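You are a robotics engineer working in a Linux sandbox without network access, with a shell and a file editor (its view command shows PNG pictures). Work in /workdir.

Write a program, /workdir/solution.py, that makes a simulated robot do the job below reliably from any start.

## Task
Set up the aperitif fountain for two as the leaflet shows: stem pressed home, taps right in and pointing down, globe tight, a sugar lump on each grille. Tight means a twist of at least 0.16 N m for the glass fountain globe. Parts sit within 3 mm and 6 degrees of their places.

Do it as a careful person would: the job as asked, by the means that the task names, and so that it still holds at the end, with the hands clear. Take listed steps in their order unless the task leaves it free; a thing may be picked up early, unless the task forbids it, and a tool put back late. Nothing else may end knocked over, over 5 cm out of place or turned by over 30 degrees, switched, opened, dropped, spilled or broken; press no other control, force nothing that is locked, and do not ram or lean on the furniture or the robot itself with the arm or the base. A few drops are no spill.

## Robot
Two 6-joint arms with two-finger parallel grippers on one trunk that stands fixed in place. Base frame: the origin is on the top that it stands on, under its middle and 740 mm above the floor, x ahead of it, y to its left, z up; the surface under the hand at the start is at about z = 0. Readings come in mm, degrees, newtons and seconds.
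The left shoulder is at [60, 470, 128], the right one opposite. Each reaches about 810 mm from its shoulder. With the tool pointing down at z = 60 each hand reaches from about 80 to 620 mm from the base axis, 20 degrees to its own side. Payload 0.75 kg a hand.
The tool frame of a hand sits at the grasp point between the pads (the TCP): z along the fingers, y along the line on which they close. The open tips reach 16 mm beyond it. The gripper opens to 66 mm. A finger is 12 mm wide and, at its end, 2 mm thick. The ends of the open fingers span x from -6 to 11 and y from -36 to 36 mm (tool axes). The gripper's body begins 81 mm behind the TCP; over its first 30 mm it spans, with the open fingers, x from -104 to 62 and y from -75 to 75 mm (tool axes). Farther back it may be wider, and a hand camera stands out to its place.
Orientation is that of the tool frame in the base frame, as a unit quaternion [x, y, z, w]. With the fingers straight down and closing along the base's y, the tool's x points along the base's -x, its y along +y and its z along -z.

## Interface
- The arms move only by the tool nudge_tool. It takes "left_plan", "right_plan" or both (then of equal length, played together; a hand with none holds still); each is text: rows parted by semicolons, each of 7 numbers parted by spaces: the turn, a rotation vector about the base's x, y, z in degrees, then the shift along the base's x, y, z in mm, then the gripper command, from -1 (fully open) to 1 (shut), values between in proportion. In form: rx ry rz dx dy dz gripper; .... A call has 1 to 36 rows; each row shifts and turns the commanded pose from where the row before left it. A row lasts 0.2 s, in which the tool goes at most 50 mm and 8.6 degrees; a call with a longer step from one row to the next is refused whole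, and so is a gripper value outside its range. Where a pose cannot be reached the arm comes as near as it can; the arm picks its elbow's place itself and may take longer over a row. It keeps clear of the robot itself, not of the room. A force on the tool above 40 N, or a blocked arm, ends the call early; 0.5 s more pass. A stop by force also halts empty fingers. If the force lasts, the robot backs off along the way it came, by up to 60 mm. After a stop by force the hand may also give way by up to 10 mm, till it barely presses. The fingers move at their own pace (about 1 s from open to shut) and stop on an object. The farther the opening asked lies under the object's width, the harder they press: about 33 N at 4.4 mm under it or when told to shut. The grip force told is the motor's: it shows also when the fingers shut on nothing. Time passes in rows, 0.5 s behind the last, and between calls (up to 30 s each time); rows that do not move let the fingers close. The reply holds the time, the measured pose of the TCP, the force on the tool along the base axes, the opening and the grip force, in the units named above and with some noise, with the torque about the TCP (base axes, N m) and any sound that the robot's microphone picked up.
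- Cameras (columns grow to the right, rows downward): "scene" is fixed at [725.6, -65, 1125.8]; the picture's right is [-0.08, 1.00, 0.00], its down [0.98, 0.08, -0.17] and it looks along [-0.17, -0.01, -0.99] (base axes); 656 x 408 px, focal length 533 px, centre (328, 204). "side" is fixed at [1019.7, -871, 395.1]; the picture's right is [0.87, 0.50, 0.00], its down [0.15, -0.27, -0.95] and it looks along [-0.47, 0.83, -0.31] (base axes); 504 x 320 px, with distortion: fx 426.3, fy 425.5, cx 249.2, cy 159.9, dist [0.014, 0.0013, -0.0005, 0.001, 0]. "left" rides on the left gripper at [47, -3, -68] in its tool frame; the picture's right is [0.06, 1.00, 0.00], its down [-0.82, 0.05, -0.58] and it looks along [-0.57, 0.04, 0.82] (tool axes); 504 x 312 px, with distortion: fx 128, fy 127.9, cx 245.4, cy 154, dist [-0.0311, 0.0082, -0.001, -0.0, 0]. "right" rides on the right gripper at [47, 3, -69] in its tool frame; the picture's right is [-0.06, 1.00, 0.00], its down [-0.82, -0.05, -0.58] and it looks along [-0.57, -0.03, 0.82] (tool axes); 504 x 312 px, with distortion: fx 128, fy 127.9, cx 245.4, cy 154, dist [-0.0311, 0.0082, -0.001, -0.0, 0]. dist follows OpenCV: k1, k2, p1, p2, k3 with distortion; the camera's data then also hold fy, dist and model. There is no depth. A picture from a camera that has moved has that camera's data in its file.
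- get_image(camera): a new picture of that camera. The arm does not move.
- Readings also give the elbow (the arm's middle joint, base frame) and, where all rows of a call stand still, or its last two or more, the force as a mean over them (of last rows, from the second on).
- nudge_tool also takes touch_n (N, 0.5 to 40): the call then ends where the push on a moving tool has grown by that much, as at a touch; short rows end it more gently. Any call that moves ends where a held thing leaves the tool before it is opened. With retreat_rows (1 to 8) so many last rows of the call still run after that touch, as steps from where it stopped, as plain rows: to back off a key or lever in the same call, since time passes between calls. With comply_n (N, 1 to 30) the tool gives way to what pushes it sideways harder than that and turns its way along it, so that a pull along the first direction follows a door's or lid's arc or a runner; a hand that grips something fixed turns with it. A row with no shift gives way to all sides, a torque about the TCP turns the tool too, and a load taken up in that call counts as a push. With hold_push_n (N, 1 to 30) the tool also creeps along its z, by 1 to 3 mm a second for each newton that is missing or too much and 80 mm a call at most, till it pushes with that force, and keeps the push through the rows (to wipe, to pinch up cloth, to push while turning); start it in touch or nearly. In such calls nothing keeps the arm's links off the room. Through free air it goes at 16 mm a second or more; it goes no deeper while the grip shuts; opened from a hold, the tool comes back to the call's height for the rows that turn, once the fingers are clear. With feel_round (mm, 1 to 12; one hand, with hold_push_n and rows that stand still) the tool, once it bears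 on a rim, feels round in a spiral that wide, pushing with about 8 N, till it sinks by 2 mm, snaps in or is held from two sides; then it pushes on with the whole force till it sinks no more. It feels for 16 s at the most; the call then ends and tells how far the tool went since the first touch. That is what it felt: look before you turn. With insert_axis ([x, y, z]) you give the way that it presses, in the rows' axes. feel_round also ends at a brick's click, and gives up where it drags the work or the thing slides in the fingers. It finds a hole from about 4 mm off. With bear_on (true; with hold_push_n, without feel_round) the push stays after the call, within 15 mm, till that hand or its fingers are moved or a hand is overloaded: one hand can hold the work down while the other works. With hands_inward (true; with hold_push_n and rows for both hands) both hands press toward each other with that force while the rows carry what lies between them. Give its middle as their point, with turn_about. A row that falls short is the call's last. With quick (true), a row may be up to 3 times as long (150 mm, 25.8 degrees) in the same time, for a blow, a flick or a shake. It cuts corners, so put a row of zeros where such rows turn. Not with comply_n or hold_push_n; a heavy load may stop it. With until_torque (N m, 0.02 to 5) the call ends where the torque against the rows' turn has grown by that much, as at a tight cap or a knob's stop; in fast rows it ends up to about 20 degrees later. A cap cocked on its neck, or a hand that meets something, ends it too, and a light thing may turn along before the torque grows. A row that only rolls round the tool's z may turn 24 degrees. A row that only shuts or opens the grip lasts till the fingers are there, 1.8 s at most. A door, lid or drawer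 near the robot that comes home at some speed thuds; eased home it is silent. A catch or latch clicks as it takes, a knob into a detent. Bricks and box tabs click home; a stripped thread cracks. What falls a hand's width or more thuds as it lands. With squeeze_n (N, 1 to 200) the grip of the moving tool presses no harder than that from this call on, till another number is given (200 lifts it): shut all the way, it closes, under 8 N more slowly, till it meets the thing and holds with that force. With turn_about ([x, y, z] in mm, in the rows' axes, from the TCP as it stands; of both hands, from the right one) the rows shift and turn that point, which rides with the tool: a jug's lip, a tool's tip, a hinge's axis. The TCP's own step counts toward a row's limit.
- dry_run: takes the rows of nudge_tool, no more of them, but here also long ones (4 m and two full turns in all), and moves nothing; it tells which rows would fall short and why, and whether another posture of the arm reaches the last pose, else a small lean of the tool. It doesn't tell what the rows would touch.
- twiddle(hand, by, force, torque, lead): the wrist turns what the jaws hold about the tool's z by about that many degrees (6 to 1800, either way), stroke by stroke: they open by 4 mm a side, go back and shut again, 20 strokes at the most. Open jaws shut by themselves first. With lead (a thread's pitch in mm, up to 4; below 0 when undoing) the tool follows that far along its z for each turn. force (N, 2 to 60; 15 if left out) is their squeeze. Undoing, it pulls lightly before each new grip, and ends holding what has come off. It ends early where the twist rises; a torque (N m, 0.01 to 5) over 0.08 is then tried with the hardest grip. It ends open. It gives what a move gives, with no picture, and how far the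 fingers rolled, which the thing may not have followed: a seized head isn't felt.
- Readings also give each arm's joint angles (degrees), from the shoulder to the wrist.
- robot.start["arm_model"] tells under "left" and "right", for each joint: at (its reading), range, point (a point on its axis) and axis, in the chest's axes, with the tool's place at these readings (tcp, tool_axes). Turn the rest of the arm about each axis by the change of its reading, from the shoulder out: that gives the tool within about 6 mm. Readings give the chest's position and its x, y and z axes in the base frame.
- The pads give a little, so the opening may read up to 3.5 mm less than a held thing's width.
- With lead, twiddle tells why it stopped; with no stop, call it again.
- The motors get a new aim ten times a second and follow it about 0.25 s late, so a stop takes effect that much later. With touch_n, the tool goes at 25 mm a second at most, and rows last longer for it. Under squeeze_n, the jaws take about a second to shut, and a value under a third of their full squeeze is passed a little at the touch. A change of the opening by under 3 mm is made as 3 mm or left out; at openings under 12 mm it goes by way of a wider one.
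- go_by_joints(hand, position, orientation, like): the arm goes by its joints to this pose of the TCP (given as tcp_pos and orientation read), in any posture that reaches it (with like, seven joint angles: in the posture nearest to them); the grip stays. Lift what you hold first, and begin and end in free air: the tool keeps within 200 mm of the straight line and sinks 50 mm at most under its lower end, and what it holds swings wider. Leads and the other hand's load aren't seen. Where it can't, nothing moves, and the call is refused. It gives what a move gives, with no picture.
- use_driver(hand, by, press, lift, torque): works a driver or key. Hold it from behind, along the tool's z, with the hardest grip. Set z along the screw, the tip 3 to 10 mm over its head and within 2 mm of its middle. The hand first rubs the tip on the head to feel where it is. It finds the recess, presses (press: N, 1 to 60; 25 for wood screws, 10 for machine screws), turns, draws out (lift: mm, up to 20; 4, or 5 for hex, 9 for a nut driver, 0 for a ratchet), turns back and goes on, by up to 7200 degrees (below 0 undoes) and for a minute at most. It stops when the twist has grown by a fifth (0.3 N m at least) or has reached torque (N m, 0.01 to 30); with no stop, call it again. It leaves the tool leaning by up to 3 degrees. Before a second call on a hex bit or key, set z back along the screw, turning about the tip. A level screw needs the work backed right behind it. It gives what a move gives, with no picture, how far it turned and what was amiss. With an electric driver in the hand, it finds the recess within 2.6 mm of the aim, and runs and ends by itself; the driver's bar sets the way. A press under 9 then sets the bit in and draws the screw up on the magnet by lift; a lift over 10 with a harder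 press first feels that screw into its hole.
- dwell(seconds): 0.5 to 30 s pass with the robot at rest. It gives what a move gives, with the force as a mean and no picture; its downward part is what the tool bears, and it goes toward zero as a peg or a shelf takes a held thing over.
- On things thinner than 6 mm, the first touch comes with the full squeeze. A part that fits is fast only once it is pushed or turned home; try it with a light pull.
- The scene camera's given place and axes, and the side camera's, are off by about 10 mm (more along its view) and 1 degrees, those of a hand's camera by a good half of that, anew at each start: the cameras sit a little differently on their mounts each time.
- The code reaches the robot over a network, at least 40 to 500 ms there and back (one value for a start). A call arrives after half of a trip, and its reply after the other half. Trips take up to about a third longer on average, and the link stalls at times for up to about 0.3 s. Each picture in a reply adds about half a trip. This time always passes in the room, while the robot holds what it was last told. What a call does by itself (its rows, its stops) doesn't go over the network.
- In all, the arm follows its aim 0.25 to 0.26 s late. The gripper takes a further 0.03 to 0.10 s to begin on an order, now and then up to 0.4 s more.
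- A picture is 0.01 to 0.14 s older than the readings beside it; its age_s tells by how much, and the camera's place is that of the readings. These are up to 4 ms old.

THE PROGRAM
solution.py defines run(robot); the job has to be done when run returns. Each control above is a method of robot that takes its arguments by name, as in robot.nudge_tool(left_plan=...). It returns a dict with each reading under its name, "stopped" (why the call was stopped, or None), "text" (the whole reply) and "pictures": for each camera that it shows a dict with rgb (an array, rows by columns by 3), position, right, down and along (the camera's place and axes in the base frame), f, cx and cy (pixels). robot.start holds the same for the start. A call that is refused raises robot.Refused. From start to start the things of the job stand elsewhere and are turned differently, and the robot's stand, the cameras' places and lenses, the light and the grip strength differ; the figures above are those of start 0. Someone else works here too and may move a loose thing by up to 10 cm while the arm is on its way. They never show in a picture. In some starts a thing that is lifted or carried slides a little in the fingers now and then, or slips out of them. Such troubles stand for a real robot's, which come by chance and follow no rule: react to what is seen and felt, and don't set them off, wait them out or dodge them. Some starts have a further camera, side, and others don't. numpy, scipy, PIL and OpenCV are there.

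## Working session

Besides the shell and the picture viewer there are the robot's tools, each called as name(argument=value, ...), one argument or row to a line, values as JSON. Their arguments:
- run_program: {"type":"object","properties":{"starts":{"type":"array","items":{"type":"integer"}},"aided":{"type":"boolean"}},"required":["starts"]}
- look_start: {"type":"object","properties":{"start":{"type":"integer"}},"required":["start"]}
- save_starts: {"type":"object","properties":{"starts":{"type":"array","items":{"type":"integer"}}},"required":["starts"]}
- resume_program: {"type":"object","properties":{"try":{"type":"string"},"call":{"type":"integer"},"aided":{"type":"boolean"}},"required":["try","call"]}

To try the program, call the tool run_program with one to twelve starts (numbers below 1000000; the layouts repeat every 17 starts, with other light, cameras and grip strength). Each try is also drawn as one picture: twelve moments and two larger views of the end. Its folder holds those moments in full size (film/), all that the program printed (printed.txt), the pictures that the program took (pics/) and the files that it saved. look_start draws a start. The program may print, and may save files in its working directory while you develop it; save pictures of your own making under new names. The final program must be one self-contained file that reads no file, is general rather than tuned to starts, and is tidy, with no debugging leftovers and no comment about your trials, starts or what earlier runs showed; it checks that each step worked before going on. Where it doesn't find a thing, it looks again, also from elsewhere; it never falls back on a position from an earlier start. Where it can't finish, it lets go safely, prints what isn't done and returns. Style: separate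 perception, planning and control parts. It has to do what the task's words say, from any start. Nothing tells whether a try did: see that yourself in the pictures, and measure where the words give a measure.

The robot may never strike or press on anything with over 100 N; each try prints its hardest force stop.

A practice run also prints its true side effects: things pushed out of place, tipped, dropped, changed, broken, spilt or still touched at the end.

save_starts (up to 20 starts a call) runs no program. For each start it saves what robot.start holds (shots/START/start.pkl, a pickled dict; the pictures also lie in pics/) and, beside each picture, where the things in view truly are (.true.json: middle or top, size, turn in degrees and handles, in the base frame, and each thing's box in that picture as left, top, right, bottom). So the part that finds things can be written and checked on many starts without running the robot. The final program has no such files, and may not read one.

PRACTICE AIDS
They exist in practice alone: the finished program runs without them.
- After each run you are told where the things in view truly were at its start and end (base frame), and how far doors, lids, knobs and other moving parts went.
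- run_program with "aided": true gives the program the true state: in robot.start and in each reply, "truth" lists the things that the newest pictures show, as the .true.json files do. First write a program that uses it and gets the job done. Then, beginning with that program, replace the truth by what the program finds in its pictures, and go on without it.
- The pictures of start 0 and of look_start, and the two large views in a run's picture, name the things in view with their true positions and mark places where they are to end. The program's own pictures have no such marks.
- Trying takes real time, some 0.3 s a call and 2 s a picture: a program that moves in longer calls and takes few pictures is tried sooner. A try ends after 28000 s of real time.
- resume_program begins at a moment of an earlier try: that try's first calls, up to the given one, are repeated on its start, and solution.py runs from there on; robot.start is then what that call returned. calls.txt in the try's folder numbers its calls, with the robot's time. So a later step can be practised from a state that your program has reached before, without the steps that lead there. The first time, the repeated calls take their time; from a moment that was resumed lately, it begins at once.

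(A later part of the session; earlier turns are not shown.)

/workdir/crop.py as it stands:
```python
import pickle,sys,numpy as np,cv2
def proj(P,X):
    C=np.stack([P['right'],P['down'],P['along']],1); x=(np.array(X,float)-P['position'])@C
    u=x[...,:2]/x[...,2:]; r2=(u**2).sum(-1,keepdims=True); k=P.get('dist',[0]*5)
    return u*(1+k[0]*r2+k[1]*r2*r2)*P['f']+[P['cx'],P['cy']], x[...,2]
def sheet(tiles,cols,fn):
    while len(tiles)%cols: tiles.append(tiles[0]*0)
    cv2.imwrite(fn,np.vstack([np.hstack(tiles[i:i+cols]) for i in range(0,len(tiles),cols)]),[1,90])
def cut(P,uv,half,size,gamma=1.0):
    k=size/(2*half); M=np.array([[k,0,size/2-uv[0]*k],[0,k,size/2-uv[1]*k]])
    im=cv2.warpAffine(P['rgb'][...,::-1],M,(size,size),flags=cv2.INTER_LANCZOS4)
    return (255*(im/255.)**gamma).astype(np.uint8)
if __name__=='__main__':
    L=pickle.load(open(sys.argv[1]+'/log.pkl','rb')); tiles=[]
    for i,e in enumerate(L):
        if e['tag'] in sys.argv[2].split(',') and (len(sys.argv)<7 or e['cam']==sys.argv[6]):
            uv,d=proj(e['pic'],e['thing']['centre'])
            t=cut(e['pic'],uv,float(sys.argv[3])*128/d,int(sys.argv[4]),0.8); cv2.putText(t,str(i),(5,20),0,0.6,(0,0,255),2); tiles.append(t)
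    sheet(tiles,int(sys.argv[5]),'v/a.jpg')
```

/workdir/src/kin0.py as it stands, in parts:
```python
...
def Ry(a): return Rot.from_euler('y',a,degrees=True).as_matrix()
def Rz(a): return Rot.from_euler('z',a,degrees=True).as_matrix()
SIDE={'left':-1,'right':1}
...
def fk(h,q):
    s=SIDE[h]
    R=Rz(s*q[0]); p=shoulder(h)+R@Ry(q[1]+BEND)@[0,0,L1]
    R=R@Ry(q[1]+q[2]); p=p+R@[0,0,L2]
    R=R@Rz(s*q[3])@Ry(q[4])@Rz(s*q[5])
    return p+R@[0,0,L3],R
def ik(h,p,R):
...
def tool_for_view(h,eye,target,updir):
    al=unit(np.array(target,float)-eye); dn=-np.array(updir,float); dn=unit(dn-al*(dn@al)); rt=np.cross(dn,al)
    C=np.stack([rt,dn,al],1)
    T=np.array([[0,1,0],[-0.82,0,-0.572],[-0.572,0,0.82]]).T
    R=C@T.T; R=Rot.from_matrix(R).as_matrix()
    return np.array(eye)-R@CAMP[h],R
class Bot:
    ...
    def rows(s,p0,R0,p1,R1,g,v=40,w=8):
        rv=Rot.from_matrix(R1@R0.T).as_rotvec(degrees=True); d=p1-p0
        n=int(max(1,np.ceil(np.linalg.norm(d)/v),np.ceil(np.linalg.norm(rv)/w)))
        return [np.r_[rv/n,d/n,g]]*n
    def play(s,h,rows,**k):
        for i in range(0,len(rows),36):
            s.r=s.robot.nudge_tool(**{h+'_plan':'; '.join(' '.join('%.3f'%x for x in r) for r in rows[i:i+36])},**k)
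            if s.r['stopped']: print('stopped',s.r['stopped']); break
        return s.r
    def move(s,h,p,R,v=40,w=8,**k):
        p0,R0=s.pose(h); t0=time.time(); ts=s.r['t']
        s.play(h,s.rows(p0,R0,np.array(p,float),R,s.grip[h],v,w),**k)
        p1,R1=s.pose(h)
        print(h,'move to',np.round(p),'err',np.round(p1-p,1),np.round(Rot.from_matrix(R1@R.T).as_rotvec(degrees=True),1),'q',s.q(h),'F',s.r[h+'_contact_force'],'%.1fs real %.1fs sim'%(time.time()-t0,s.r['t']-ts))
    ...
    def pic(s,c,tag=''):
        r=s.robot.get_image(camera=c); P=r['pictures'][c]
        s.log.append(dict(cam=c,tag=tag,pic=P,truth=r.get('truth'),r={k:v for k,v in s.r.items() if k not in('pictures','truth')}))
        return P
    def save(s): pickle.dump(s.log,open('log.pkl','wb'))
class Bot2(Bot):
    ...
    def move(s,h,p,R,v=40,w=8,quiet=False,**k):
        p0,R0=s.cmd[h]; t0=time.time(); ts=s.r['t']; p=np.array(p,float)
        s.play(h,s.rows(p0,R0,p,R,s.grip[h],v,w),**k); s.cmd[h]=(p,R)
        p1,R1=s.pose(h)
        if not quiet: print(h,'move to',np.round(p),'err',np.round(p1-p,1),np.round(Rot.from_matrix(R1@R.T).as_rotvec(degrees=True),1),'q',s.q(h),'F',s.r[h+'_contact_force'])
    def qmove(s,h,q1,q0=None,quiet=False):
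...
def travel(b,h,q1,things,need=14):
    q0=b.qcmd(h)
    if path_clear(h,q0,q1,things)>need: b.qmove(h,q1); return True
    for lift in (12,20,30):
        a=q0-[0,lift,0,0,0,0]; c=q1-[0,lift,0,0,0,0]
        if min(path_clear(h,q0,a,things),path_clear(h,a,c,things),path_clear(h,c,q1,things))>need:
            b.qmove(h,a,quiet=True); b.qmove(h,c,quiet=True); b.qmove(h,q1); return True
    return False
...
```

View /workdir/v/b.jpg

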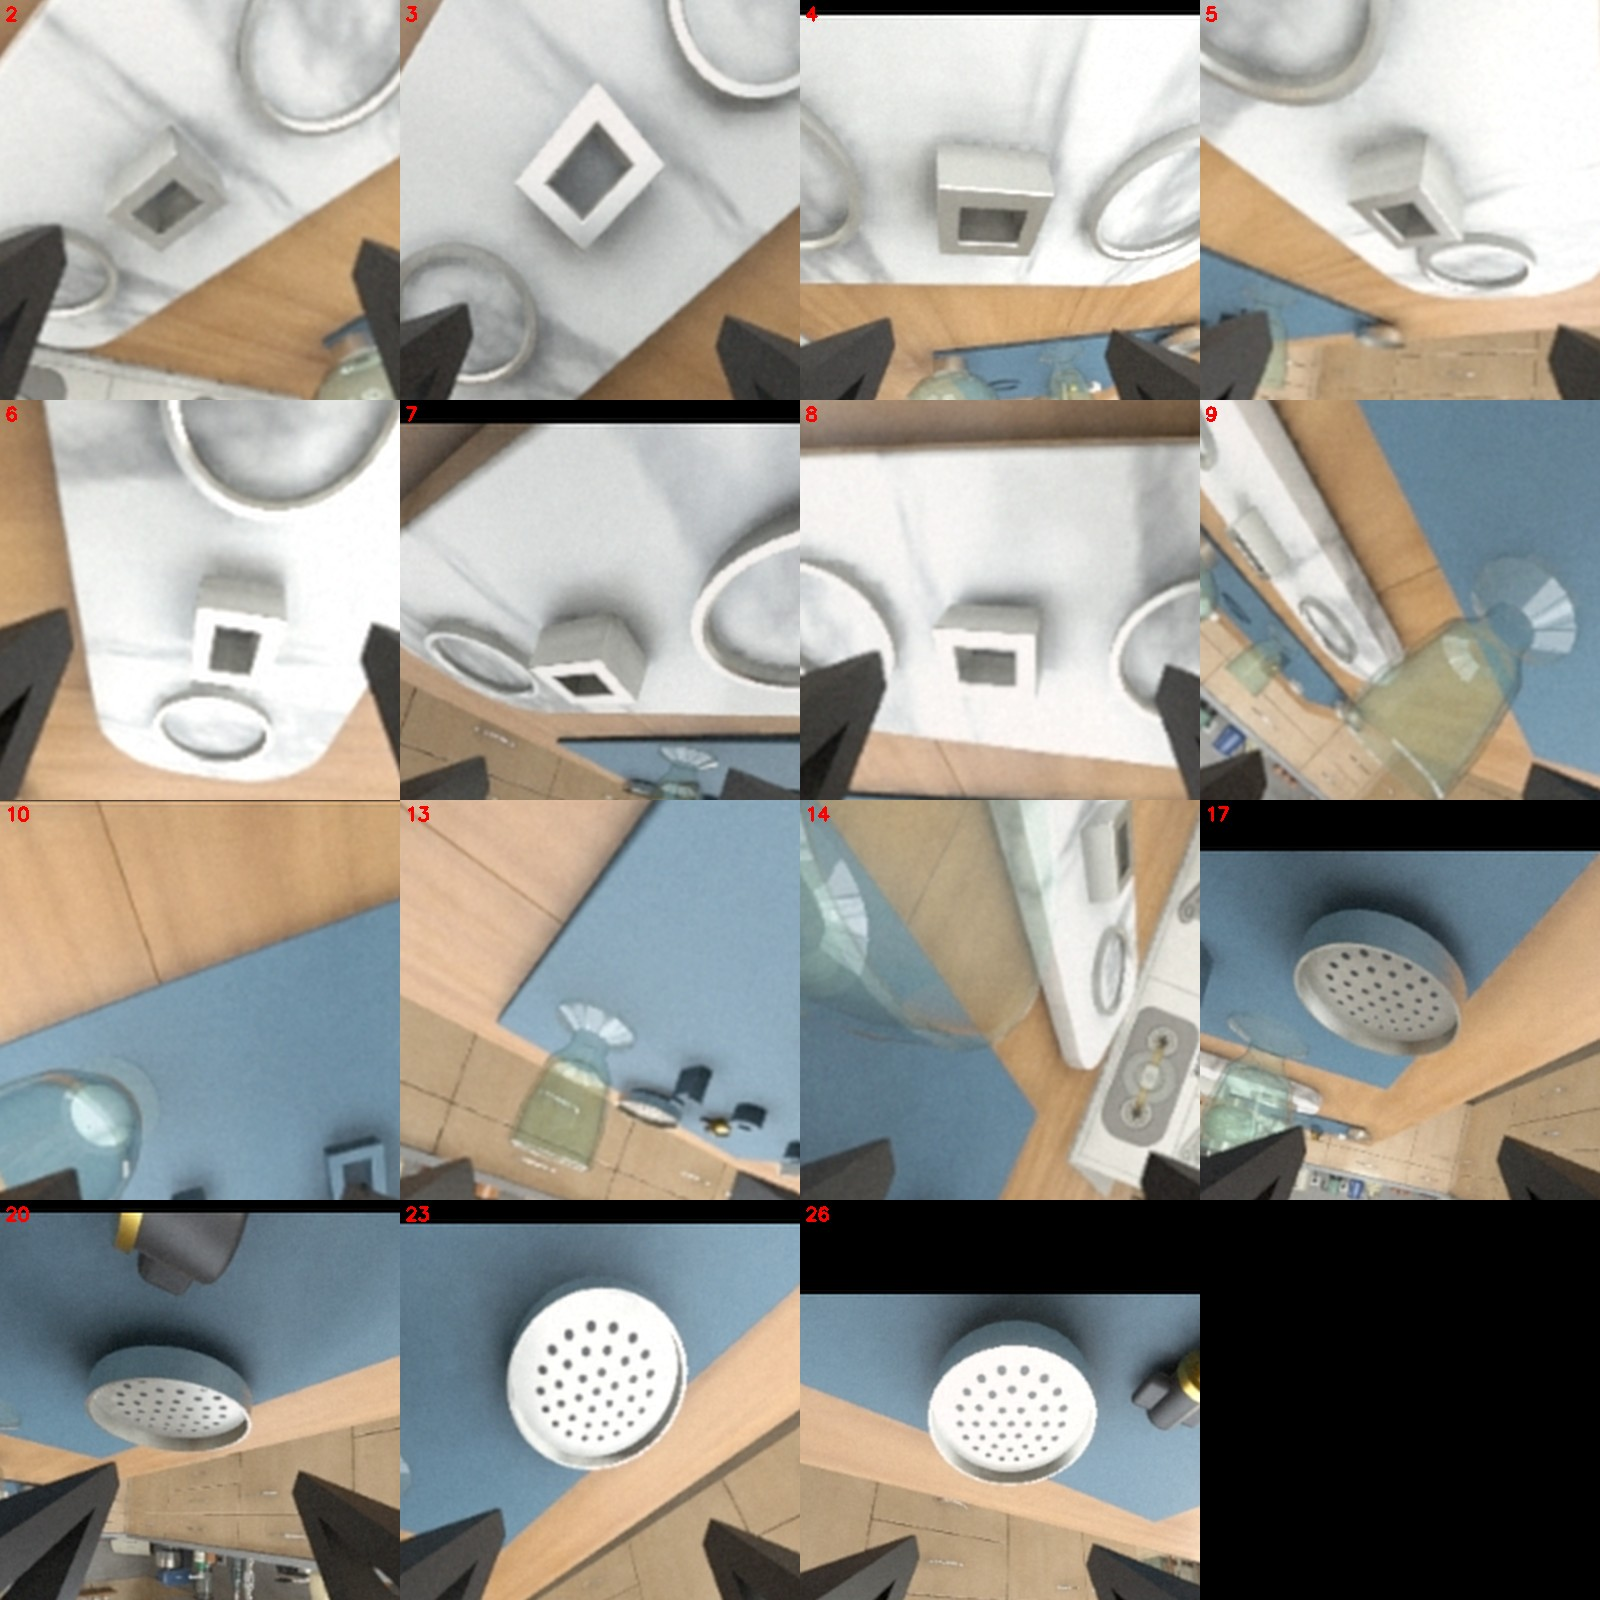

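```bash
cd /workdir; python3 - <<'EOF'
from crop import *
L=pickle.load(open('/workdir/runs/004_start3/log.pkl','rb'))
def best(c,half,n,size,rad):
    cand=[]
    for i,e in enumerate(L):
        if e['cam'] not in('left','right'): continue
        uv,d=proj(e['pic'],c); m=rad*128/max(d,1)
        if d>30 and m<uv[1]<150 and m<uv[0]<504-m: cand.append((d,i,uv))
    out=[]
    for d,i,uv in sorted(cand,key=lambda a:a[0])[:n]:
        t=cut(L[i]['pic'],uv,half*128/d,size,0.8); cv2.putText(t,str(i),(5,20),0,0.6,(0,0,255),2); out.append(t)
    return out
sheet(best([537,-297,28],65,5,400,25)+best([484,411,18],65,3,400,25)+best([391,-180,60],90,4,400,40),4,'v/a.jpg')
EOF
```

```text
(no output)
```

View /workdir/v/a.jpg

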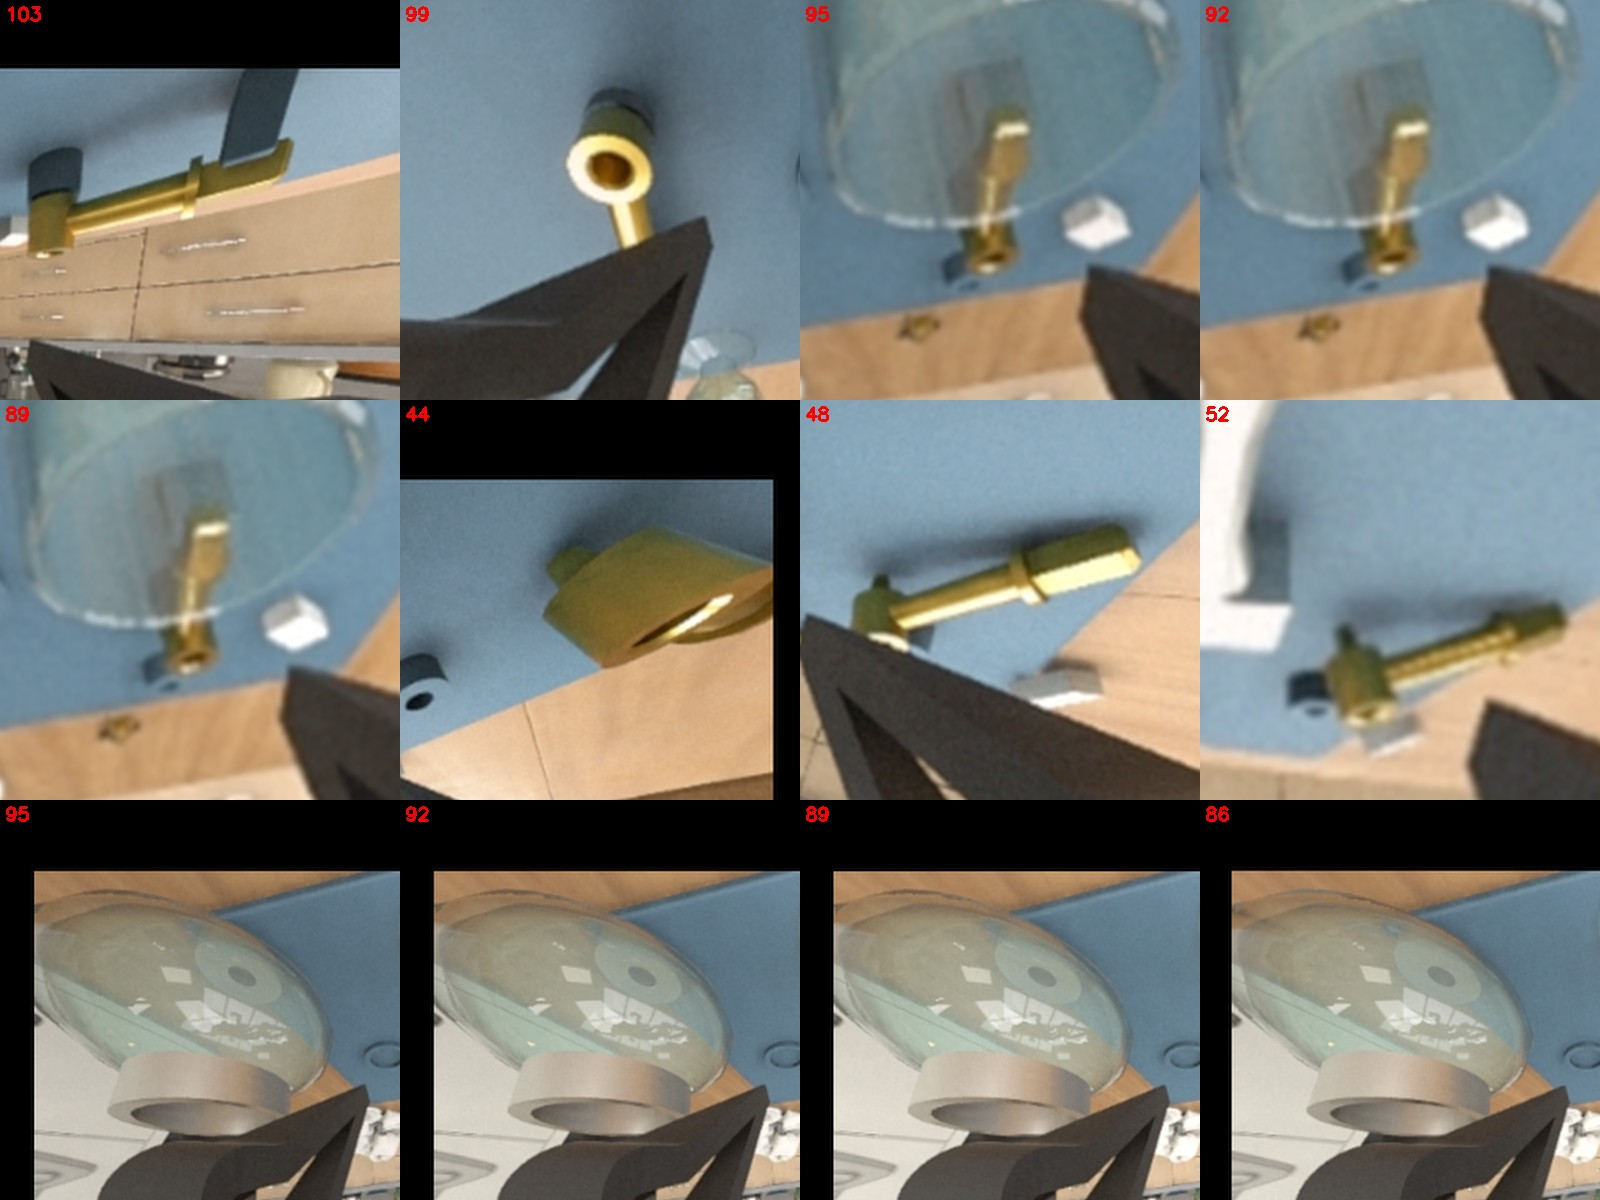

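```bash
cd /workdir
cat src/kin0.py > solution.py; cat >> solution.py <<'EOF'
def run(robot):
    b=Bot2(robot); things=robot.start['truth']; h='right'; out=[]
    park=np.array([0,-20,100,0,90,0.])
    for k in SIDE: travel(b,k,park,things)
    R=Rz(45)@Ry(120); p=np.array([520,-30,170.])
    q0=min(ik(h,p,R),key=lambda q:abs(q[3])); print(q0)
    b.qmove(h,q0)
    def step(q):
        p,R=fk(h,q); p0,R0=b.cmd[h]
        b.play(h,b.rows(p0,R0,p,R,-1,10,2)); b.cmd[h]=(p,R)
        out.append((q,b.q(h),b.r[h+'_contact_force'],b.r[h+'_ft_torque']))
    for j in range(6):
        for a in [0,1,2,3,4,3.5,3,2.5,2,1.5,1,0.5,0,-1,-2,-3,-2,-1,0,0.5,1,1.5,2]:
            q=q0.copy(); q[j]+=a; step(q)
        print(j,'cmd-meas',[round(float(o[0][j]-o[1][j]),1) for o in out[-23:]])
        print('   others',np.round(out[-23][0]-out[-23][1],1),np.round(out[-1][0]-out[-1][1],1))
    for i in range(4):
        b.r=robot.dwell(seconds=4); print(np.round(q-b.q(h),1))
    pickle.dump(out,open('hyst.pkl','wb'))
    R=Rz(10)@Rz(90)@Ry(130); c=np.array([534,-16,36.])
    R=Rz(45)@Ry(130)
    b.move(h,c+[0,0,60],R,v=20); b.move(h,c+[0,0,5],R,v=10); b.pic(h)
    b.grip[h]=1
    b.play(h,[np.r_[0,0,0,0,0,0,1]]*6); print(b.r[h+'_finger_gap'],b.r[h+'_gripper_force']); b.pic(h)
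    for i in range(1,8):
        b.move(h,c+[-14*i,-4*i,5],Rz(5*i)@R,v=5,w=2)
        r=robot.get_image(camera='scene'); print([t for t in r['truth'] if 'plinth' in t['name']])
    b.grip[h]=-1; b.play(h,[np.r_[0,0,0,0,0,0,-1]]*6)
    b.move(h,b.cmd[h][0]+[0,-30,100],b.cmd[h][1])
    b.save()
EOF
```

```text
(no output)
```

run_program(
  starts=[16],
  aided=true,
)

```text
start 16: the program ran to its end; ended at 176 s after 166 calls; force stops 0; side effects: none; picture: runs/005_start16/film.png
truly, at the start (base frame, mm): marble fountain plinth middle [534.0, -16.0, 19.0], turned -170.0 degrees; aperitif glass middle [640.0, -202.0, 49.0], turned -115.0 degrees; sugar grille middle [606.0, -333.0, 16.0], turned 98.0 degrees; sugar lump middle [640.0, -447.0, 12.0], turned -10.0 degrees; brass fountain tap middle [548.0, -245.0, 18.0], turned -21.0 degrees; black tap key middle [568.0, -484.0, 8.0], turned -158.0 degrees; aperitif glass middle [607.0, 469.0, 45.0], turned -115.0 degrees; sugar grille middle [655.0, 271.0, 16.0], turned 4.0 degrees; sugar lump middle [657.0, 377.0, 14.0], turned -64.0 degrees; brass fountain tap middle [523.0, 307.0, 18.0], turned 146.0 degrees; black tap key middle [470.0, 429.0, 23.0], turned -130.0 degrees; fountain stem middle [469.0, 161.0, 19.0], turned -117.0 degrees; glass fountain globe middle [437.0, -238.0, 60.0], turned 102.0 degrees; aperitif fountain leaflet middle [176.0, 93.0, 133.0], turned 92.0 degrees; striped t-shirt middle [326.0, -576.0, 31.0], its own corners (two of the hem, then the upper outer ends) [[292.0, -548.0, 2.0], [350.0, -559.0, 1.0], [412.0, -544.0, 1.0], [278.0, -613.0, 1.0]], the middle of its top edge [391.0, -595.0, 19.0], 20% lying open; board with fountain stem middle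 [528.0, 301.0, 15.0], turned 91.0 degrees
truly, at the end (base frame, mm): marble fountain plinth middle [519.0, -29.0, 19.0], turned -163.0 degrees; aperitif glass middle [640.0, -202.0, 49.0], turned -115.0 degrees; sugar grille middle [606.0, -333.0, 16.0], turned 98.0 degrees; sugar lump middle [640.0, -447.0, 12.0], turned -10.0 degrees; brass fountain tap middle [548.0, -245.0, 18.0], turned -21.0 degrees; black tap key middle [568.0, -484.0, 8.0], turned -158.0 degrees; aperitif glass middle [607.0, 469.0, 45.0], turned -115.0 degrees; sugar grille middle [655.0, 271.0, 16.0], turned 4.0 degrees; sugar lump middle [657.0, 377.0, 14.0], turned -64.0 degrees; brass fountain tap middle [523.0, 307.0, 18.0], turned 146.0 degrees; black tap key middle [470.0, 429.0, 23.0], turned -130.0 degrees; fountain stem middle [469.0, 161.0, 19.0], turned -117.0 degrees; glass fountain globe middle [437.0, -238.0, 60.0], turned 102.0 degrees; board with fountain globe middle [505.0, -308.0, 15.0], turned 87.0 degrees; aperitif fountain leaflet middle [176.0, 93.0, 133.0], turned 92.0 degrees; board with fountain stem middle [528.0, 301.0, 15.0], turned 91.0 degrees
3 -0.9 -0.4  6.3  0.4 -6.6]
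[-0.4 -0.8 -0.4  7.2  0.4 -7.4]
[-0.4 -0.8 -0.4  7.2  0.4 -7.4]
[-0.4 -0.8 -0.4  7.2  0.4 -7.4]
[-0.4 -0.8 -0.4  7.2  0.4 -7.4]
right move to [534. -16.  96.] err [-3.3 -2.2 -4.9] [-0.6  0.1 -0.8] q [43.8 35.8 76.9  0.3 17.9 -0.9] F [-3.8, -4.4, 0.6]
right move to [534. -16.  41.] err [-0.3  2.4 11.3] [ 0.3 -1.4 -0.2] q [43.9 39.9 78.4  1.1 10.4 -2.3] F [2.0, 0.6, 7.6]
0.0 24.9
right move to [520. -20.  41.] err [ 2.4  0.4 -0.6] [-0.  -0.8 -0.9] q [ 42.9  39.1  82.2  27.6   9.4 -31.8] F [3.9, 2.3, 6.2]
[{'name': 'marble fountain plinth', 'centre': [534.0, -16.0, 19.0], 'size': [250.0, 120.0, 38.0], 'yaw': -170.0, 'tilt': 0, 'foot_top_z': [0.0, 38.0]}]
right move to [506. -24.  41.] err [1.9 3.  2. ] [ 0.3 -1.2 -0.9] q [ 42.4  37.2  85.5  51.3  11.1 -58.9] F [2.9, 2.5, 7.4]
[{'name': 'marble fountain plinth', 'centre': [534.0, -16.0, 19.0], 'size': [250.0, 120.0, 38.0], 'yaw': -170.0, 'tilt': 0, 'foot_top_z': [0.0, 38.0]}]
right move to [492. -28.  41.] err [6.6 2.4 5.9] [ 0.7 -1.4 -1.8] q [ 41.4  35.6  87.9  64.   14.  -74.7] F [9.8, 11.1, 4.9]
[{'name': 'marble fountain plinth', 'centre': [531.0, -18.0, 19.0], 'size': [250.0, 120.0, 38.0], 'yaw': -169.0, 'tilt': 0, 'foot_top_z': [0.0, 38.0]}]
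right move to [478. -32.  41.] err [11.  -0.7  9.1] [ 0.7 -2.1 -2.4] q [ 40.2  33.9  90.5  70.4  17.5 -85.2] F [14.7, 10.9, 5.7]
[{'name': 'marble fountain plinth', 'centre': [524.0, -23.0, 19.0], 'size': [250.0, 120.0, 38.0], 'yaw': -166.0, 'tilt': 0, 'foot_top_z': [0.0, 38.0]}]
right move to [464. -36.  41.] err [ 6.5  3.6 12.5] [ 1.3 -1.7 -1.4] q [ 39.8  32.4  92.6  73.8  22.6 -92.1] F [7.8, 10.3, 8.7]
[{'name': 'marble fountain plinth', 'centre': [519.0, -26.0, 19.0], 'size': [250.0, 120.0, 38.0], 'yaw': -165.0, 'tilt': 0, 'foot_top_z': [0.0, 38.0]}]
right move to [450. -40.  41.] err [ 4.3  7.2 12.8] [ 1.4 -1.5 -1.1] q [ 39.5  31.6  94.1  74.3  26.7 -96.3] F [9.3, 11.7, 8.4]
[{'name': 'marble fountain plinth', 'centre': [518.0, -27.0, 19.0], 'size': [250.0, 120.0, 38.0], 'yaw': -165.0, 'tilt': 0, 'foot_top_z': [0.0, 38.0]}]
right move to [436. -44.  41.] err [ 2.7  5.1 12.2] [ 1.6 -0.9 -1.2] q [  38.7   30.5   96.1   74.7   31.2 -100.2] F [3.4, 3.0, 11.5]
[{'name': 'marble fountain plinth', 'centre': [518.0, -27.0, 19.0], 'size': [250.0, 120.0, 38.0], 'yaw': -165.0, 'tilt': 0, 'foot_top_z': [0.0, 38.0]}]
right move to [436. -74. 141.] err [ -3.8  -0.6 -24.2] [-1.1  1.8 -0.7] q [ 35.4  20.6  97.   57.3  39.2 -82. ] F [-0.4, 0.5, -2.3]
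```

```bash
cd /workdir; head -24 runs/005_start16/printed.txt | cut -c1-220
```

```text
left qmove to [344. 470. 286.] err [ 4.6 -1.2  0.9] [-0.9  0.8 -0.1] dq [-0.4  1.4 -1.4  0.9  0.8 -0.3] F [3.3, 0.0, 2.4]
right qmove to [ 344. -470.  286.] err [ 2.6 -0.3 -0.9] [-0.6  1.1 -0.5] dq [ 0.5  1.2 -1.  -0.8  0.9  0.8] F [3.2, 0.2, 2.7]
[43.25216987 25.2540368  84.98435629  8.84786456  9.88854267 -9.59257086]
right qmove to [520. -30. 170.] err [-2.7 -4.2 -5.6] [-1.   0.6 -0.6] dq [ 0.1 -0.3  1.  -5.5  0.3  5.6] F [-3.2, -3.0, 0.2]
0 cmd-meas [-0.2, -0.2, -0.2, -0.1, -0.2, -0.5, -0.5, -0.4, -0.4, -0.5, -0.3, -0.3, -0.5, -0.4, -0.4, -0.4, -0.2, -0.2, -0.3, -0.2, -0.1, -0.1, -0.2]
   others [-0.2  0.3 -0.9  5.5 -0.1 -5.6] [-0.2 -0.1 -0.5  7.   0.3 -7.4]
1 cmd-meas [-0.2, 0.3, 0.4, 0.3, 0.4, -0.1, -0.6, -1.1, -1.6, -2.1, -2.2, -2.3, -2.3, -2.2, -2.3, -2.4, -1.3, -0.3, 0.3, 0.3, 0.3, 0.4, 0.2]
   others [-0.5 -0.2 -0.4  5.2  0.2 -5.3] [-0.4  0.2 -0.5  5.3  0.5 -5.8]
2 cmd-meas [-0.5, -0.2, -0.1, -0.0, -0.0, -0.5, -1.0, -0.9, -0.9, -1.0, -0.7, -0.9, -0.9, -0.8, -1.1, -0.9, -0.0, -0.1, 0.3, -0.1, -0.0, -0.1, -0.0]
   others [-0.3 -1.8 -0.5  5.6  0.3 -5.6] [-0.4 -1.3 -0.   7.3  0.4 -7.6]
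3 cmd-meas [6.5, 6.1, 6.5, 7.7, 5.6, 6.4, 5.8, 6.7, 8.0, 6.1, 7.5, 4.4, 4.0, 6.5, 4.1, 5.1, 6.9, 7.9, 6.9, 7.4, 5.9, 4.4, 5.7]
   others [-0.4 -1.3 -1.   6.5  0.3 -7. ] [-0.4 -1.1 -0.4  5.7  0.2 -6. ]
4 cmd-meas [0.4, 1.1, 0.6, 0.9, 0.7, 0.1, 0.3, -0.0, -0.0, -0.0, -0.1, -0.4, 0.1, -0.1, -0.0, -0.1, 0.7, 0.6, 0.7, 1.1, 0.3, 0.4, 0.7]
   others [-0.4 -1.1 -0.4  6.   0.4 -6.4] [-0.4 -0.9 -0.4  5.8  0.7 -5.8]
5 cmd-meas [-5.9, -6.5, -6.2, -5.1, -4.8, -5.8, -7.2, -5.4, -6.1, -7.8, -6.6, -7.1, -5.3, -6.1, -6.2, -5.6, -6.0, -6.1, -5.5, -5.1, -5.9, -6.9, -6.6]
   others [-0.4 -0.9 -0.4  5.4 -0.  -5.9] [-0.3 -0.9 -0.4  6.3  0.4 -6.6]
[-0.4 -0.8 -0.4  7.2  0.4 -7.4]
[-0.4 -0.8 -0.4  7.2  0.4 -7.4]
[-0.4 -0.8 -0.4  7.2  0.4 -7.4]
[-0.4 -0.8 -0.4  7.2  0.4 -7.4]
right move to [534. -16.  96.] err [-3.3 -2.2 -4.9] [-0.6  0.1 -0.8] q [43.8 35.8 76.9  0.3 17.9 -0.9] F [-3.8, -4.4, 0.6]
right move to [534. -16.  41.] err [-0.3  2.4 11.3] [ 0.3 -1.4 -0.2] q [43.9 39.9 78.4  1.1 10.4 -2.3] F [2.0, 0.6, 7.6]
0.0 24.9
right move to [520. -20.  41.] err [ 2.4  0.4 -0.6] [-0.  -0.8 -0.9] q [ 42.9  39.1  82.2  27.6   9.4 -31.8] F [3.9, 2.3, 6.2]
```

```bash
cd /workdir; cat src/kin0.py > solution.py; cat >> solution.py <<'EOF'
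def run(robot):
    b=Bot2(robot); things=robot.start['truth']; h='right'; out=[]
    park=np.array([0,-20,100,0,90,0.])
    for k in SIDE: travel(b,k,park,things)
    R=Rz(45)@Ry(140); c=np.array([534,-16,36.])
    b.qmove(h,min(ik(h,c+[0,0,100],R),key=lambda q:abs(q[3])))
    b.move(h,c+[0,0,50],R,v=20); b.pic(h); b.pic('side'); b.move(h,c+[0,0,-15],R,v=10); b.pic(h); b.pic('side')
    b.grip[h]=1
    b.play(h,[np.r_[0,0,0,0,0,0,1]]*6); print(b.r[h+'_finger_gap'],b.r[h+'_gripper_force']); b.pic(h)
    for i in range(1,9):
        b.move(h,c+[-14*i,-1*i,-15],Rz(6*i)@R,v=5,w=2)
        r=robot.get_image(camera='scene'); print([(t['centre'],t['yaw']) for t in r['truth'] if 'plinth' in t['name']],b.r[h+'_ft_torque'])
    b.grip[h]=-1; b.play(h,[np.r_[0,0,0,0,0,0,-1]]*6)
    b.move(h,b.cmd[h][0]+[0,-30,100],b.cmd[h][1])
    b.save()
EOF
```

```text
(no output)
```

run_program(
  starts=[16],
  aided=true,
)

```text
start 16: the program ran to its end; ended at 39 s after 29 calls; force stops 0; side effects: none; picture: runs/006_start16/film.png
truly, at the start (base frame, mm): marble fountain plinth middle [534.0, -16.0, 19.0], turned -170.0 degrees; aperitif glass middle [640.0, -202.0, 49.0], turned -115.0 degrees; sugar grille middle [606.0, -333.0, 16.0], turned 98.0 degrees; sugar lump middle [640.0, -447.0, 12.0], turned -10.0 degrees; brass fountain tap middle [548.0, -245.0, 18.0], turned -21.0 degrees; black tap key middle [568.0, -484.0, 8.0], turned -158.0 degrees; aperitif glass middle [607.0, 469.0, 45.0], turned -115.0 degrees; sugar grille middle [655.0, 271.0, 16.0], turned 4.0 degrees; sugar lump middle [657.0, 377.0, 14.0], turned -64.0 degrees; brass fountain tap middle [523.0, 307.0, 18.0], turned 146.0 degrees; black tap key middle [470.0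, 429.0, 23.0], turned -130.0 degrees; fountain stem middle [469.0, 161.0, 19.0], turned -117.0 degrees; glass fountain globe middle [437.0, -238.0, 60.0], turned 102.0 degrees; aperitif fountain leaflet middle [176.0, 93.0, 133.0], turned 92.0 degrees; striped t-shirt middle [326.0, -576.0, 31.0], its own corners (two of the hem, then the upper outer ends) [[292.0, -548.0, 2.0], [350.0, -559.0, 1.0], [412.0, -544.0, 1.0], [278.0, -613.0, 1.0]], the middle of its top edge [391.0, -595.0, 19.0], 20% lying open; board with fountain stem middle [528.0, 301.0, 15.0], turned 91.0 degrees
truly, at the end (base frame, mm): marble fountain plinth middle [478.0, -31.0, 19.0], turned -161.0 degrees; aperitif glass middle [640.0, -202.0, 49.0], turned -115.0 degrees; sugar grille middle [606.0, -333.0, 16.0], turned 98.0 degrees; sugar lump middle [640.0, -447.0, 12.0], turned -10.0 degrees; brass fountain tap middle [548.0, -245.0, 18.0], turned -21.0 degrees; black tap key middle [568.0, -484.0, 8.0], turned -158.0 degrees; aperitif glass middle [607.0, 469.0, 45.0], turned -115.0 degrees; sugar grille middle [655.0, 271.0, 16.0], turned 4.0 degrees; sugar lump middle [657.0, 377.0, 14.0], turned -64.0 degrees; brass fountain tap middle [523.0, 307.0, 18.0], turned 146.0 degrees; black tap key middle [470.0, 429.0, 23.0], turned -130.0 degrees; fountain stem middle [469.0, 161.0, 19.0], turned -117.0 degrees; glass fountain globe middle [437.0, -238.0, 60.0], turned 102.0 degrees; aperitif fountain leaflet middle [176.0, 93.0, 133.0], turned 92.0 degrees; board with fountain globe middle [505.0, -308.0, 15.0], turned 87.0 degrees; board with fountain stem middle [528.0, 301.0, 15.0], turned 91.0 degrees
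left qmove to [344. 470. 286.] err [ 5.  -1.1  1.1] [-0.7  0.8 -0.1] dq [-0.3  1.5 -1.6  0.8  0.9 -0.2] F [3.4, 0.1, 2.4]
right qmove to [ 344. -470.  286.] err [ 2.2 -0.6 -0.4] [-0.6  1.1 -0.3] dq [ 0.4  1.2 -1.  -0.7  1.   0.5] F [3.6, -0.2, 2.5]
right qmove to [534. -16. 136.] err [-3.8 -3.1 -5.3] [-0.9  0.5 -0.9] dq [ 0.3 -0.3  1.2 -1.6  0.1  1.9] F [-3.9, -3.8, -0.1]
right move to [534. -16.  86.] err [-2.1  0.1  3.1] [-0.1 -0.4 -0.6] q [43.9 39.5 65.9  0.1 34.5 -0.8] F [0.5, 0.8, 1.6]
right move to [534. -16.  21.] err [ 5.3  2.1 24.8] [ 0.9 -3.1  0.1] q [43.6 43.1 69.3 -0.5 24.8 -1.6] F [1.7, 1.0, 12.7]
0.0 22.8
right move to [520. -17.  21.] err [14.2  3.  28.8] [ 2.2 -4.1 -1.2] q [ 42.8  41.6  72.    9.5  22.4 -15.1] F [16.8, 12.7, 12.8]
[([532.0, -16.0, 19.0], -169.0)] [-0.18, -0.08, 0.17]
right move to [506. -18.  21.] err [11.   3.  21.8] [ 2.1 -3.  -1.4] q [ 42.4  40.3  75.4  21.1  22.9 -30.2] F [8.7, 5.3, 12.7]
[([532.0, -17.0, 19.0], -169.0)] [0.12, -0.27, 0.01]
right move to [492. -19.  21.] err [13.9  1.3 23.9] [ 2.1 -3.6 -1.7] q [ 41.7  38.8  77.9  30.4  24.1 -44.1] F [9.5, 4.4, 13.6]
[([532.0, -17.0, 19.0], -169.0)] [0.08, -0.34, -0.08]
right move to [478. -20.  21.] err [18.4  0.9 25.3] [ 2.5 -3.6 -2.6] q [ 41.   37.9  79.4  37.3  26.2 -54.8] F [16.2, 11.1, 12.0]
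[([531.0, -17.0, 19.0], -169.0)] [0.07, -0.37, -0.11]
right move to [464. -21.  21.] err [23.2 -1.4 27.9] [ 2.8 -4.  -3.1] q [ 40.2  36.9  80.8  42.9  28.9 -64.9] F [18.2, 10.0, 11.1]
[([523.0, -21.0, 19.0], -167.0)] [-0.07, -0.2, -0.01]
right move to [450. -22.  21.] err [26.6 -3.2 29.9] [ 3.  -4.1 -3.6] q [ 39.6  36.1  81.8  46.4  32.4 -72.7] F [18.2, 9.0, 13.7]
[([514.0, -24.0, 19.0], -166.0)] [0.08, -0.38, -0.09]
right move to [436. -23.  21.] err [29.5 -4.2 31.7] [ 3.2 -4.4 -3.8] q [ 39.1  35.5  82.4  48.4  36.1 -79.3] F [19.8, 4.5, 17.3]
[([505.0, -26.0, 19.0], -165.0)] [-0.06, -0.42, -0.1]
right move to [422. -24.  21.] err [33.8 -4.8 33.3] [ 3.3 -4.9 -4.5] q [ 38.8  35.1  82.7  49.4  39.3 -84.6] F [23.2, 6.3, 17.6]
[([497.0, -28.0, 19.0], -164.0)] [-0.06, -0.5, -0.04]
right move to [422. -54. 121.] err [ -4.8   0.3 -24.5] [-1.2  1.7 -0.3] q [ 38.4  27.6  84.7  41.6  51.9 -75.5] F [-0.3, 0.3, -2.2]
```

```bash
cd /workdir; python3 - <<'EOF'
from crop import *
L=pickle.load(open('/workdir/runs/006_start16/log.pkl','rb'))
t=[]
for e in L:
    P=e['pic']; c=[534,-16,38]; uv,d=proj(P,c)
    im=cut(P,uv,110 if e['cam']!='side' else 55,400); cv2.circle(im,(200,200),4,(0,0,255),-1)
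    if e['cam']=='side':
        u2,_=proj(P,e['r']['right_tcp_pos']); cv2.circle(im,tuple(((u2-uv)*400/110+200).astype(int)),4,(0,255,0),-1)
    t.append(im)
sheet(t[:4],4,'v/a.jpg')
EOF
```

```text
(no output)
```

View /workdir/v/a.jpg

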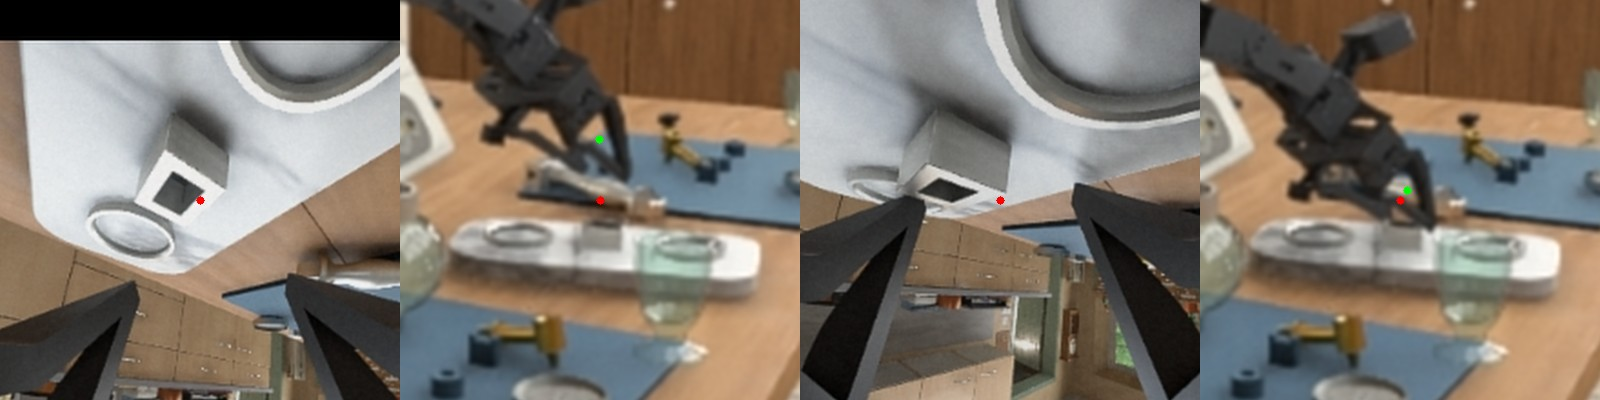

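```bash
cd /workdir
cat src/kin0.py > solution.py; cat >> solution.py <<'EOF'
def run(robot):
    b=Bot2(robot); things=robot.start['truth']
    park=np.array([0,-20,100,0,90,0.])
    for k in SIDE: travel(b,k,park,things)
    def go(h,p,R):
        qs=[q for q in ik(h,np.array(p,float),R) if abs(q[3])<120]
        if not qs: print('no ik',p); return False
        b.qmove(h,min(qs,key=lambda q:abs(q[3]))); return True
    def grip(h,g):
        b.grip[h]=g; b.play(h,[np.r_[0,0,0,0,0,0,g]]*6)
    for h,R in (('right',Rz(45)@Ry(165)@Rz(180)),('left',Rz(-45)@Ry(165)@Rz(180))):
        go(h,[505,-35,110],R)
        for g in (-1,-0.5,0,0.5,0.8,1,-1):
            grip(h,g); b.pic(h,'finger'); print(g,b.r[h+'_finger_gap'])
        go(h,fk(h,park)[0],fk(h,park)[1])
    c=np.array([470,-60,250.])
    for roll in (-160,-90,-45,0,45,90,160):
        go('right',c,Rz(45)@Ry(150)@Rz(roll))
        for eye in (c+[-10,150,70],c+[40,140,90]):
            p,R=tool_for_view('left',eye,c+[-10,-30,70],[0,0,-1])
            p,R=tool_for_view('left',eye+[0,30,0],c+[-10,-30,90],[0,0,-1])
            if go('left',p,R): b.pic('left','other')
        b.pic('side','other')
    b.save()
EOF
```

```text
(no output)
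```

run_program(
  starts=[0],
  aided=true,
)

```text
start 0: the program ran to its end; ended at 100 s after 61 calls; force stops 0; side effects: none; picture: runs/007_start0/film.png
truly, at the start (base frame, mm): marble fountain plinth middle [503.0, -35.0, 19.0], turned 3.0 degrees; aperitif glass middle [577.0, -513.0, 45.0], turned -8.0 degrees; sugar grille middle [628.0, -313.0, 16.0], turned 164.0 degrees; sugar lump middle [620.0, -410.0, 14.0], turned 123.0 degrees; brass fountain tap middle [546.0, -332.0, 28.0], turned -100.0 degrees; black tap key middle [440.0, -380.0, 23.0], turned -89.0 degrees; aperitif glass middle [520.0, 124.0, 49.0], turned 52.0 degrees; sugar grille middle [648.0, 263.0, 16.0], turned 133.0 degrees; sugar lump middle [616.0, 410.0, 10.0], turned 39.0 degrees; brass fountain tap middle [561.0, 256.0, 18.0], turned 51.0 degrees; black tap key middle [432.0, 319.0, 23.0], turned 96.0 degrees; fountain stem middle [456.0, 272.0, 23.0], turned 65.0 degrees; glass fountain globe middle [331.0, -225.0, 43.0], turned -145.0 degrees; aperitif fountain leaflet middle [185.0, 53.0, 133.0], turned 85.0 degrees; board with fountain globe middle [520.0, -335.0, 15.0], turned 80.0 degrees; board with fountain stem middle [519.0, 253.0, 15.0], turned 88.0 degrees
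truly, at the end (base frame, mm): marble fountain plinth middle [503.0, -35.0, 19.0], turned 3.0 degrees; aperitif glass middle [577.0, -513.0, 45.0], turned -8.0 degrees; sugar grille middle [628.0, -313.0, 16.0], turned 164.0 degrees; sugar lump middle [620.0, -410.0, 14.0], turned 123.0 degrees; brass fountain tap middle [546.0, -332.0, 28.0], turned -100.0 degrees; black tap key middle [440.0, -380.0, 23.0], turned -89.0 degrees; aperitif glass middle [520.0, 124.0, 49.0], turned 52.0 degrees; sugar grille middle [648.0, 263.0, 16.0], turned 133.0 degrees; sugar lump middle [616.0, 410.0, 10.0], turned 39.0 degrees; brass fountain tap middle [561.0, 256.0, 18.0], turned 51.0 degrees; black tap key middle [432.0, 319.0, 23.0], turned 96.0 degrees; fountain stem middle [456.0, 272.0, 23.0], turned 65.0 degrees; glass fountain globe middle [331.0, -225.0, 43.0], turned -145.0 degrees; aperitif fountain leaflet middle [185.0, 53.0, 133.0], turned 85.0 degrees; board with fountain globe middle [520.0, -335.0, 15.0], turned 80.0 degrees; board with fountain stem middle [519.0, 253.0, 15.0], turned 88.0 degrees
 F [2.3, -0.3, 3.0]
no ik [505, -35, 110]
-1 66.1
-0.5 50.2
0 33.1
0.5 17.1
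0.8 6.1
1 0.0
-1 66.1
right qmove to [ 344. -470.  286.] err [ 0.8 -0.1  0.9] [ 0.9  0.5 -0.3] dq [-0.7  0.6 -0.8  0.9  0.8 -0.3] F [1.8, -0.4, 0.5]
no ik [505, -35, 110]
-1 66.1
-0.5 50.2
0 33.1
0.5 17.1
0.8 6.1
1 0.0
-1 66.1
left qmove to [344. 470. 286.] err [ 0.5 -0.4  4.6] [-1.   0.4 -0.1] dq [-0.8  0.6 -1.4  1.1  1.3 -0.7] F [1.2, 0.4, -0.6]
right qmove to [470. -60. 250.] err [-1.6 -2.5 -2.9] [-1.9  1.8 -0.7] dq [ 0.1  1.4 -2.7 -0.5  3.6  0.7] F [-4.9, -4.7, -2.4]
left qmove to [463.  38. 327.] err [-0.4  2.4  0. ] [ 0.6  1.4 -0.7] dq [-0.4  0.9 -1.9 -0.1  2.4  1.3] F [-5.1, 2.8, -2.1]
no ik [492.86214283  29.07925443 339.64392593]
right qmove to [470. -60. 250.] err [-0.2  0.4 -3.8] [-1.2  1.9  0.6] dq [-0.2  1.9 -3.2  0.8  3.3 -0.7] F [3.3, 2.5, 2.5]
left qmove to [463.  38. 327.] err [0.4 0.7 0.8] [ 0.3  1.1 -0.8] dq [-0.4  1.2 -2.4  0.   2.3  1.3] F [-3.3, 2.4, -2.4]
no ik [492.86214283  29.07925443 339.64392593]
right qmove to [470. -60. 250.] err [  0.7   1.8 -11.9] [-0.9  2.   0.7] dq [-0.3  1.9 -1.6  1.2  1.7 -0.9] F [4.7, 5.5, 2.8]
left qmove to [463.  38. 327.] err [0.6 0.2 0.9] [ 0.3  1.1 -0.8] dq [-0.3  1.3 -2.6  0.   2.2  1.3] F [-1.6, 2.2, -0.6]
no ik [492.86214283  29.07925443 339.64392593]
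right qmove to [470. -60. 250.] err [  2.9   1.2 -17.6] [-0.9  1.8  0. ] dq [-0.3  1.8 -0.2  0.7  0.3 -0.3] F [5.2, 4.5, 1.2]
left qmove to [463.  38. 327.] err [ 0.8 -0.1  0.5] [ 0.3  1.2 -0.8] dq [-0.3  1.4 -2.6  0.1  2.2  1.3] F [-1.8, 1.4, -0.6]
no ik [492.86214283  29.07925443 339.64392593]
right qmove to [470. -60. 250.] err [  2.5   1.  -18.5] [-1.4  1.2 -0.2] dq [-0.1  1.5  0.4 -0.1 -0.3 -0.1] F [1.6, 1.0, -1.3]
left qmove to [463.  38. 327.] err [ 1.3 -0.2 -0.1] [ 0.4  1.2 -0.7] dq [-0.3  1.5 -2.7  0.1  2.2  1.3] F [-0.6, 1.1, -0.7]
no ik [492.86214283  29.07925443 339.64392593]
right qmove to [470. -60. 250.] err [  1.5   0.5 -13.9] [-1.8  0.7 -0.5] dq [ 0.3  1.4 -0.3 -1.   0.6  0.5] F [-2.2, -2.3, -3.0]
left qmove to [463.  38. 327.] err [ 1.2 -0.5 -0.4] [ 0.3  1.2 -0.8] dq [-0.3  1.5 -2.7  0.1  2.2  1.3] F [-1.1, 1.2, -0.7]
no ik [492.86214283  29.07925443 339.64392593]
right qmove to [470. -60. 250.] err [-1.1 -0.4 -6.5] [-2.1  1.1 -0.5] dq [ 0.4  1.4 -1.7 -1.1  2.4  0.7] F [-3.4, -3.4, -2.8]
left qmove to [463.  38. 327.] err [ 1.5 -0.7 -1.2] [ 0.4  1.3 -0.8] dq [-0.3  1.6 -2.7  0.1  2.2  1.3] F [-1.1, 0.9, -0.7]
no ik [492.86214283  29.07925443 339.64392593]
```

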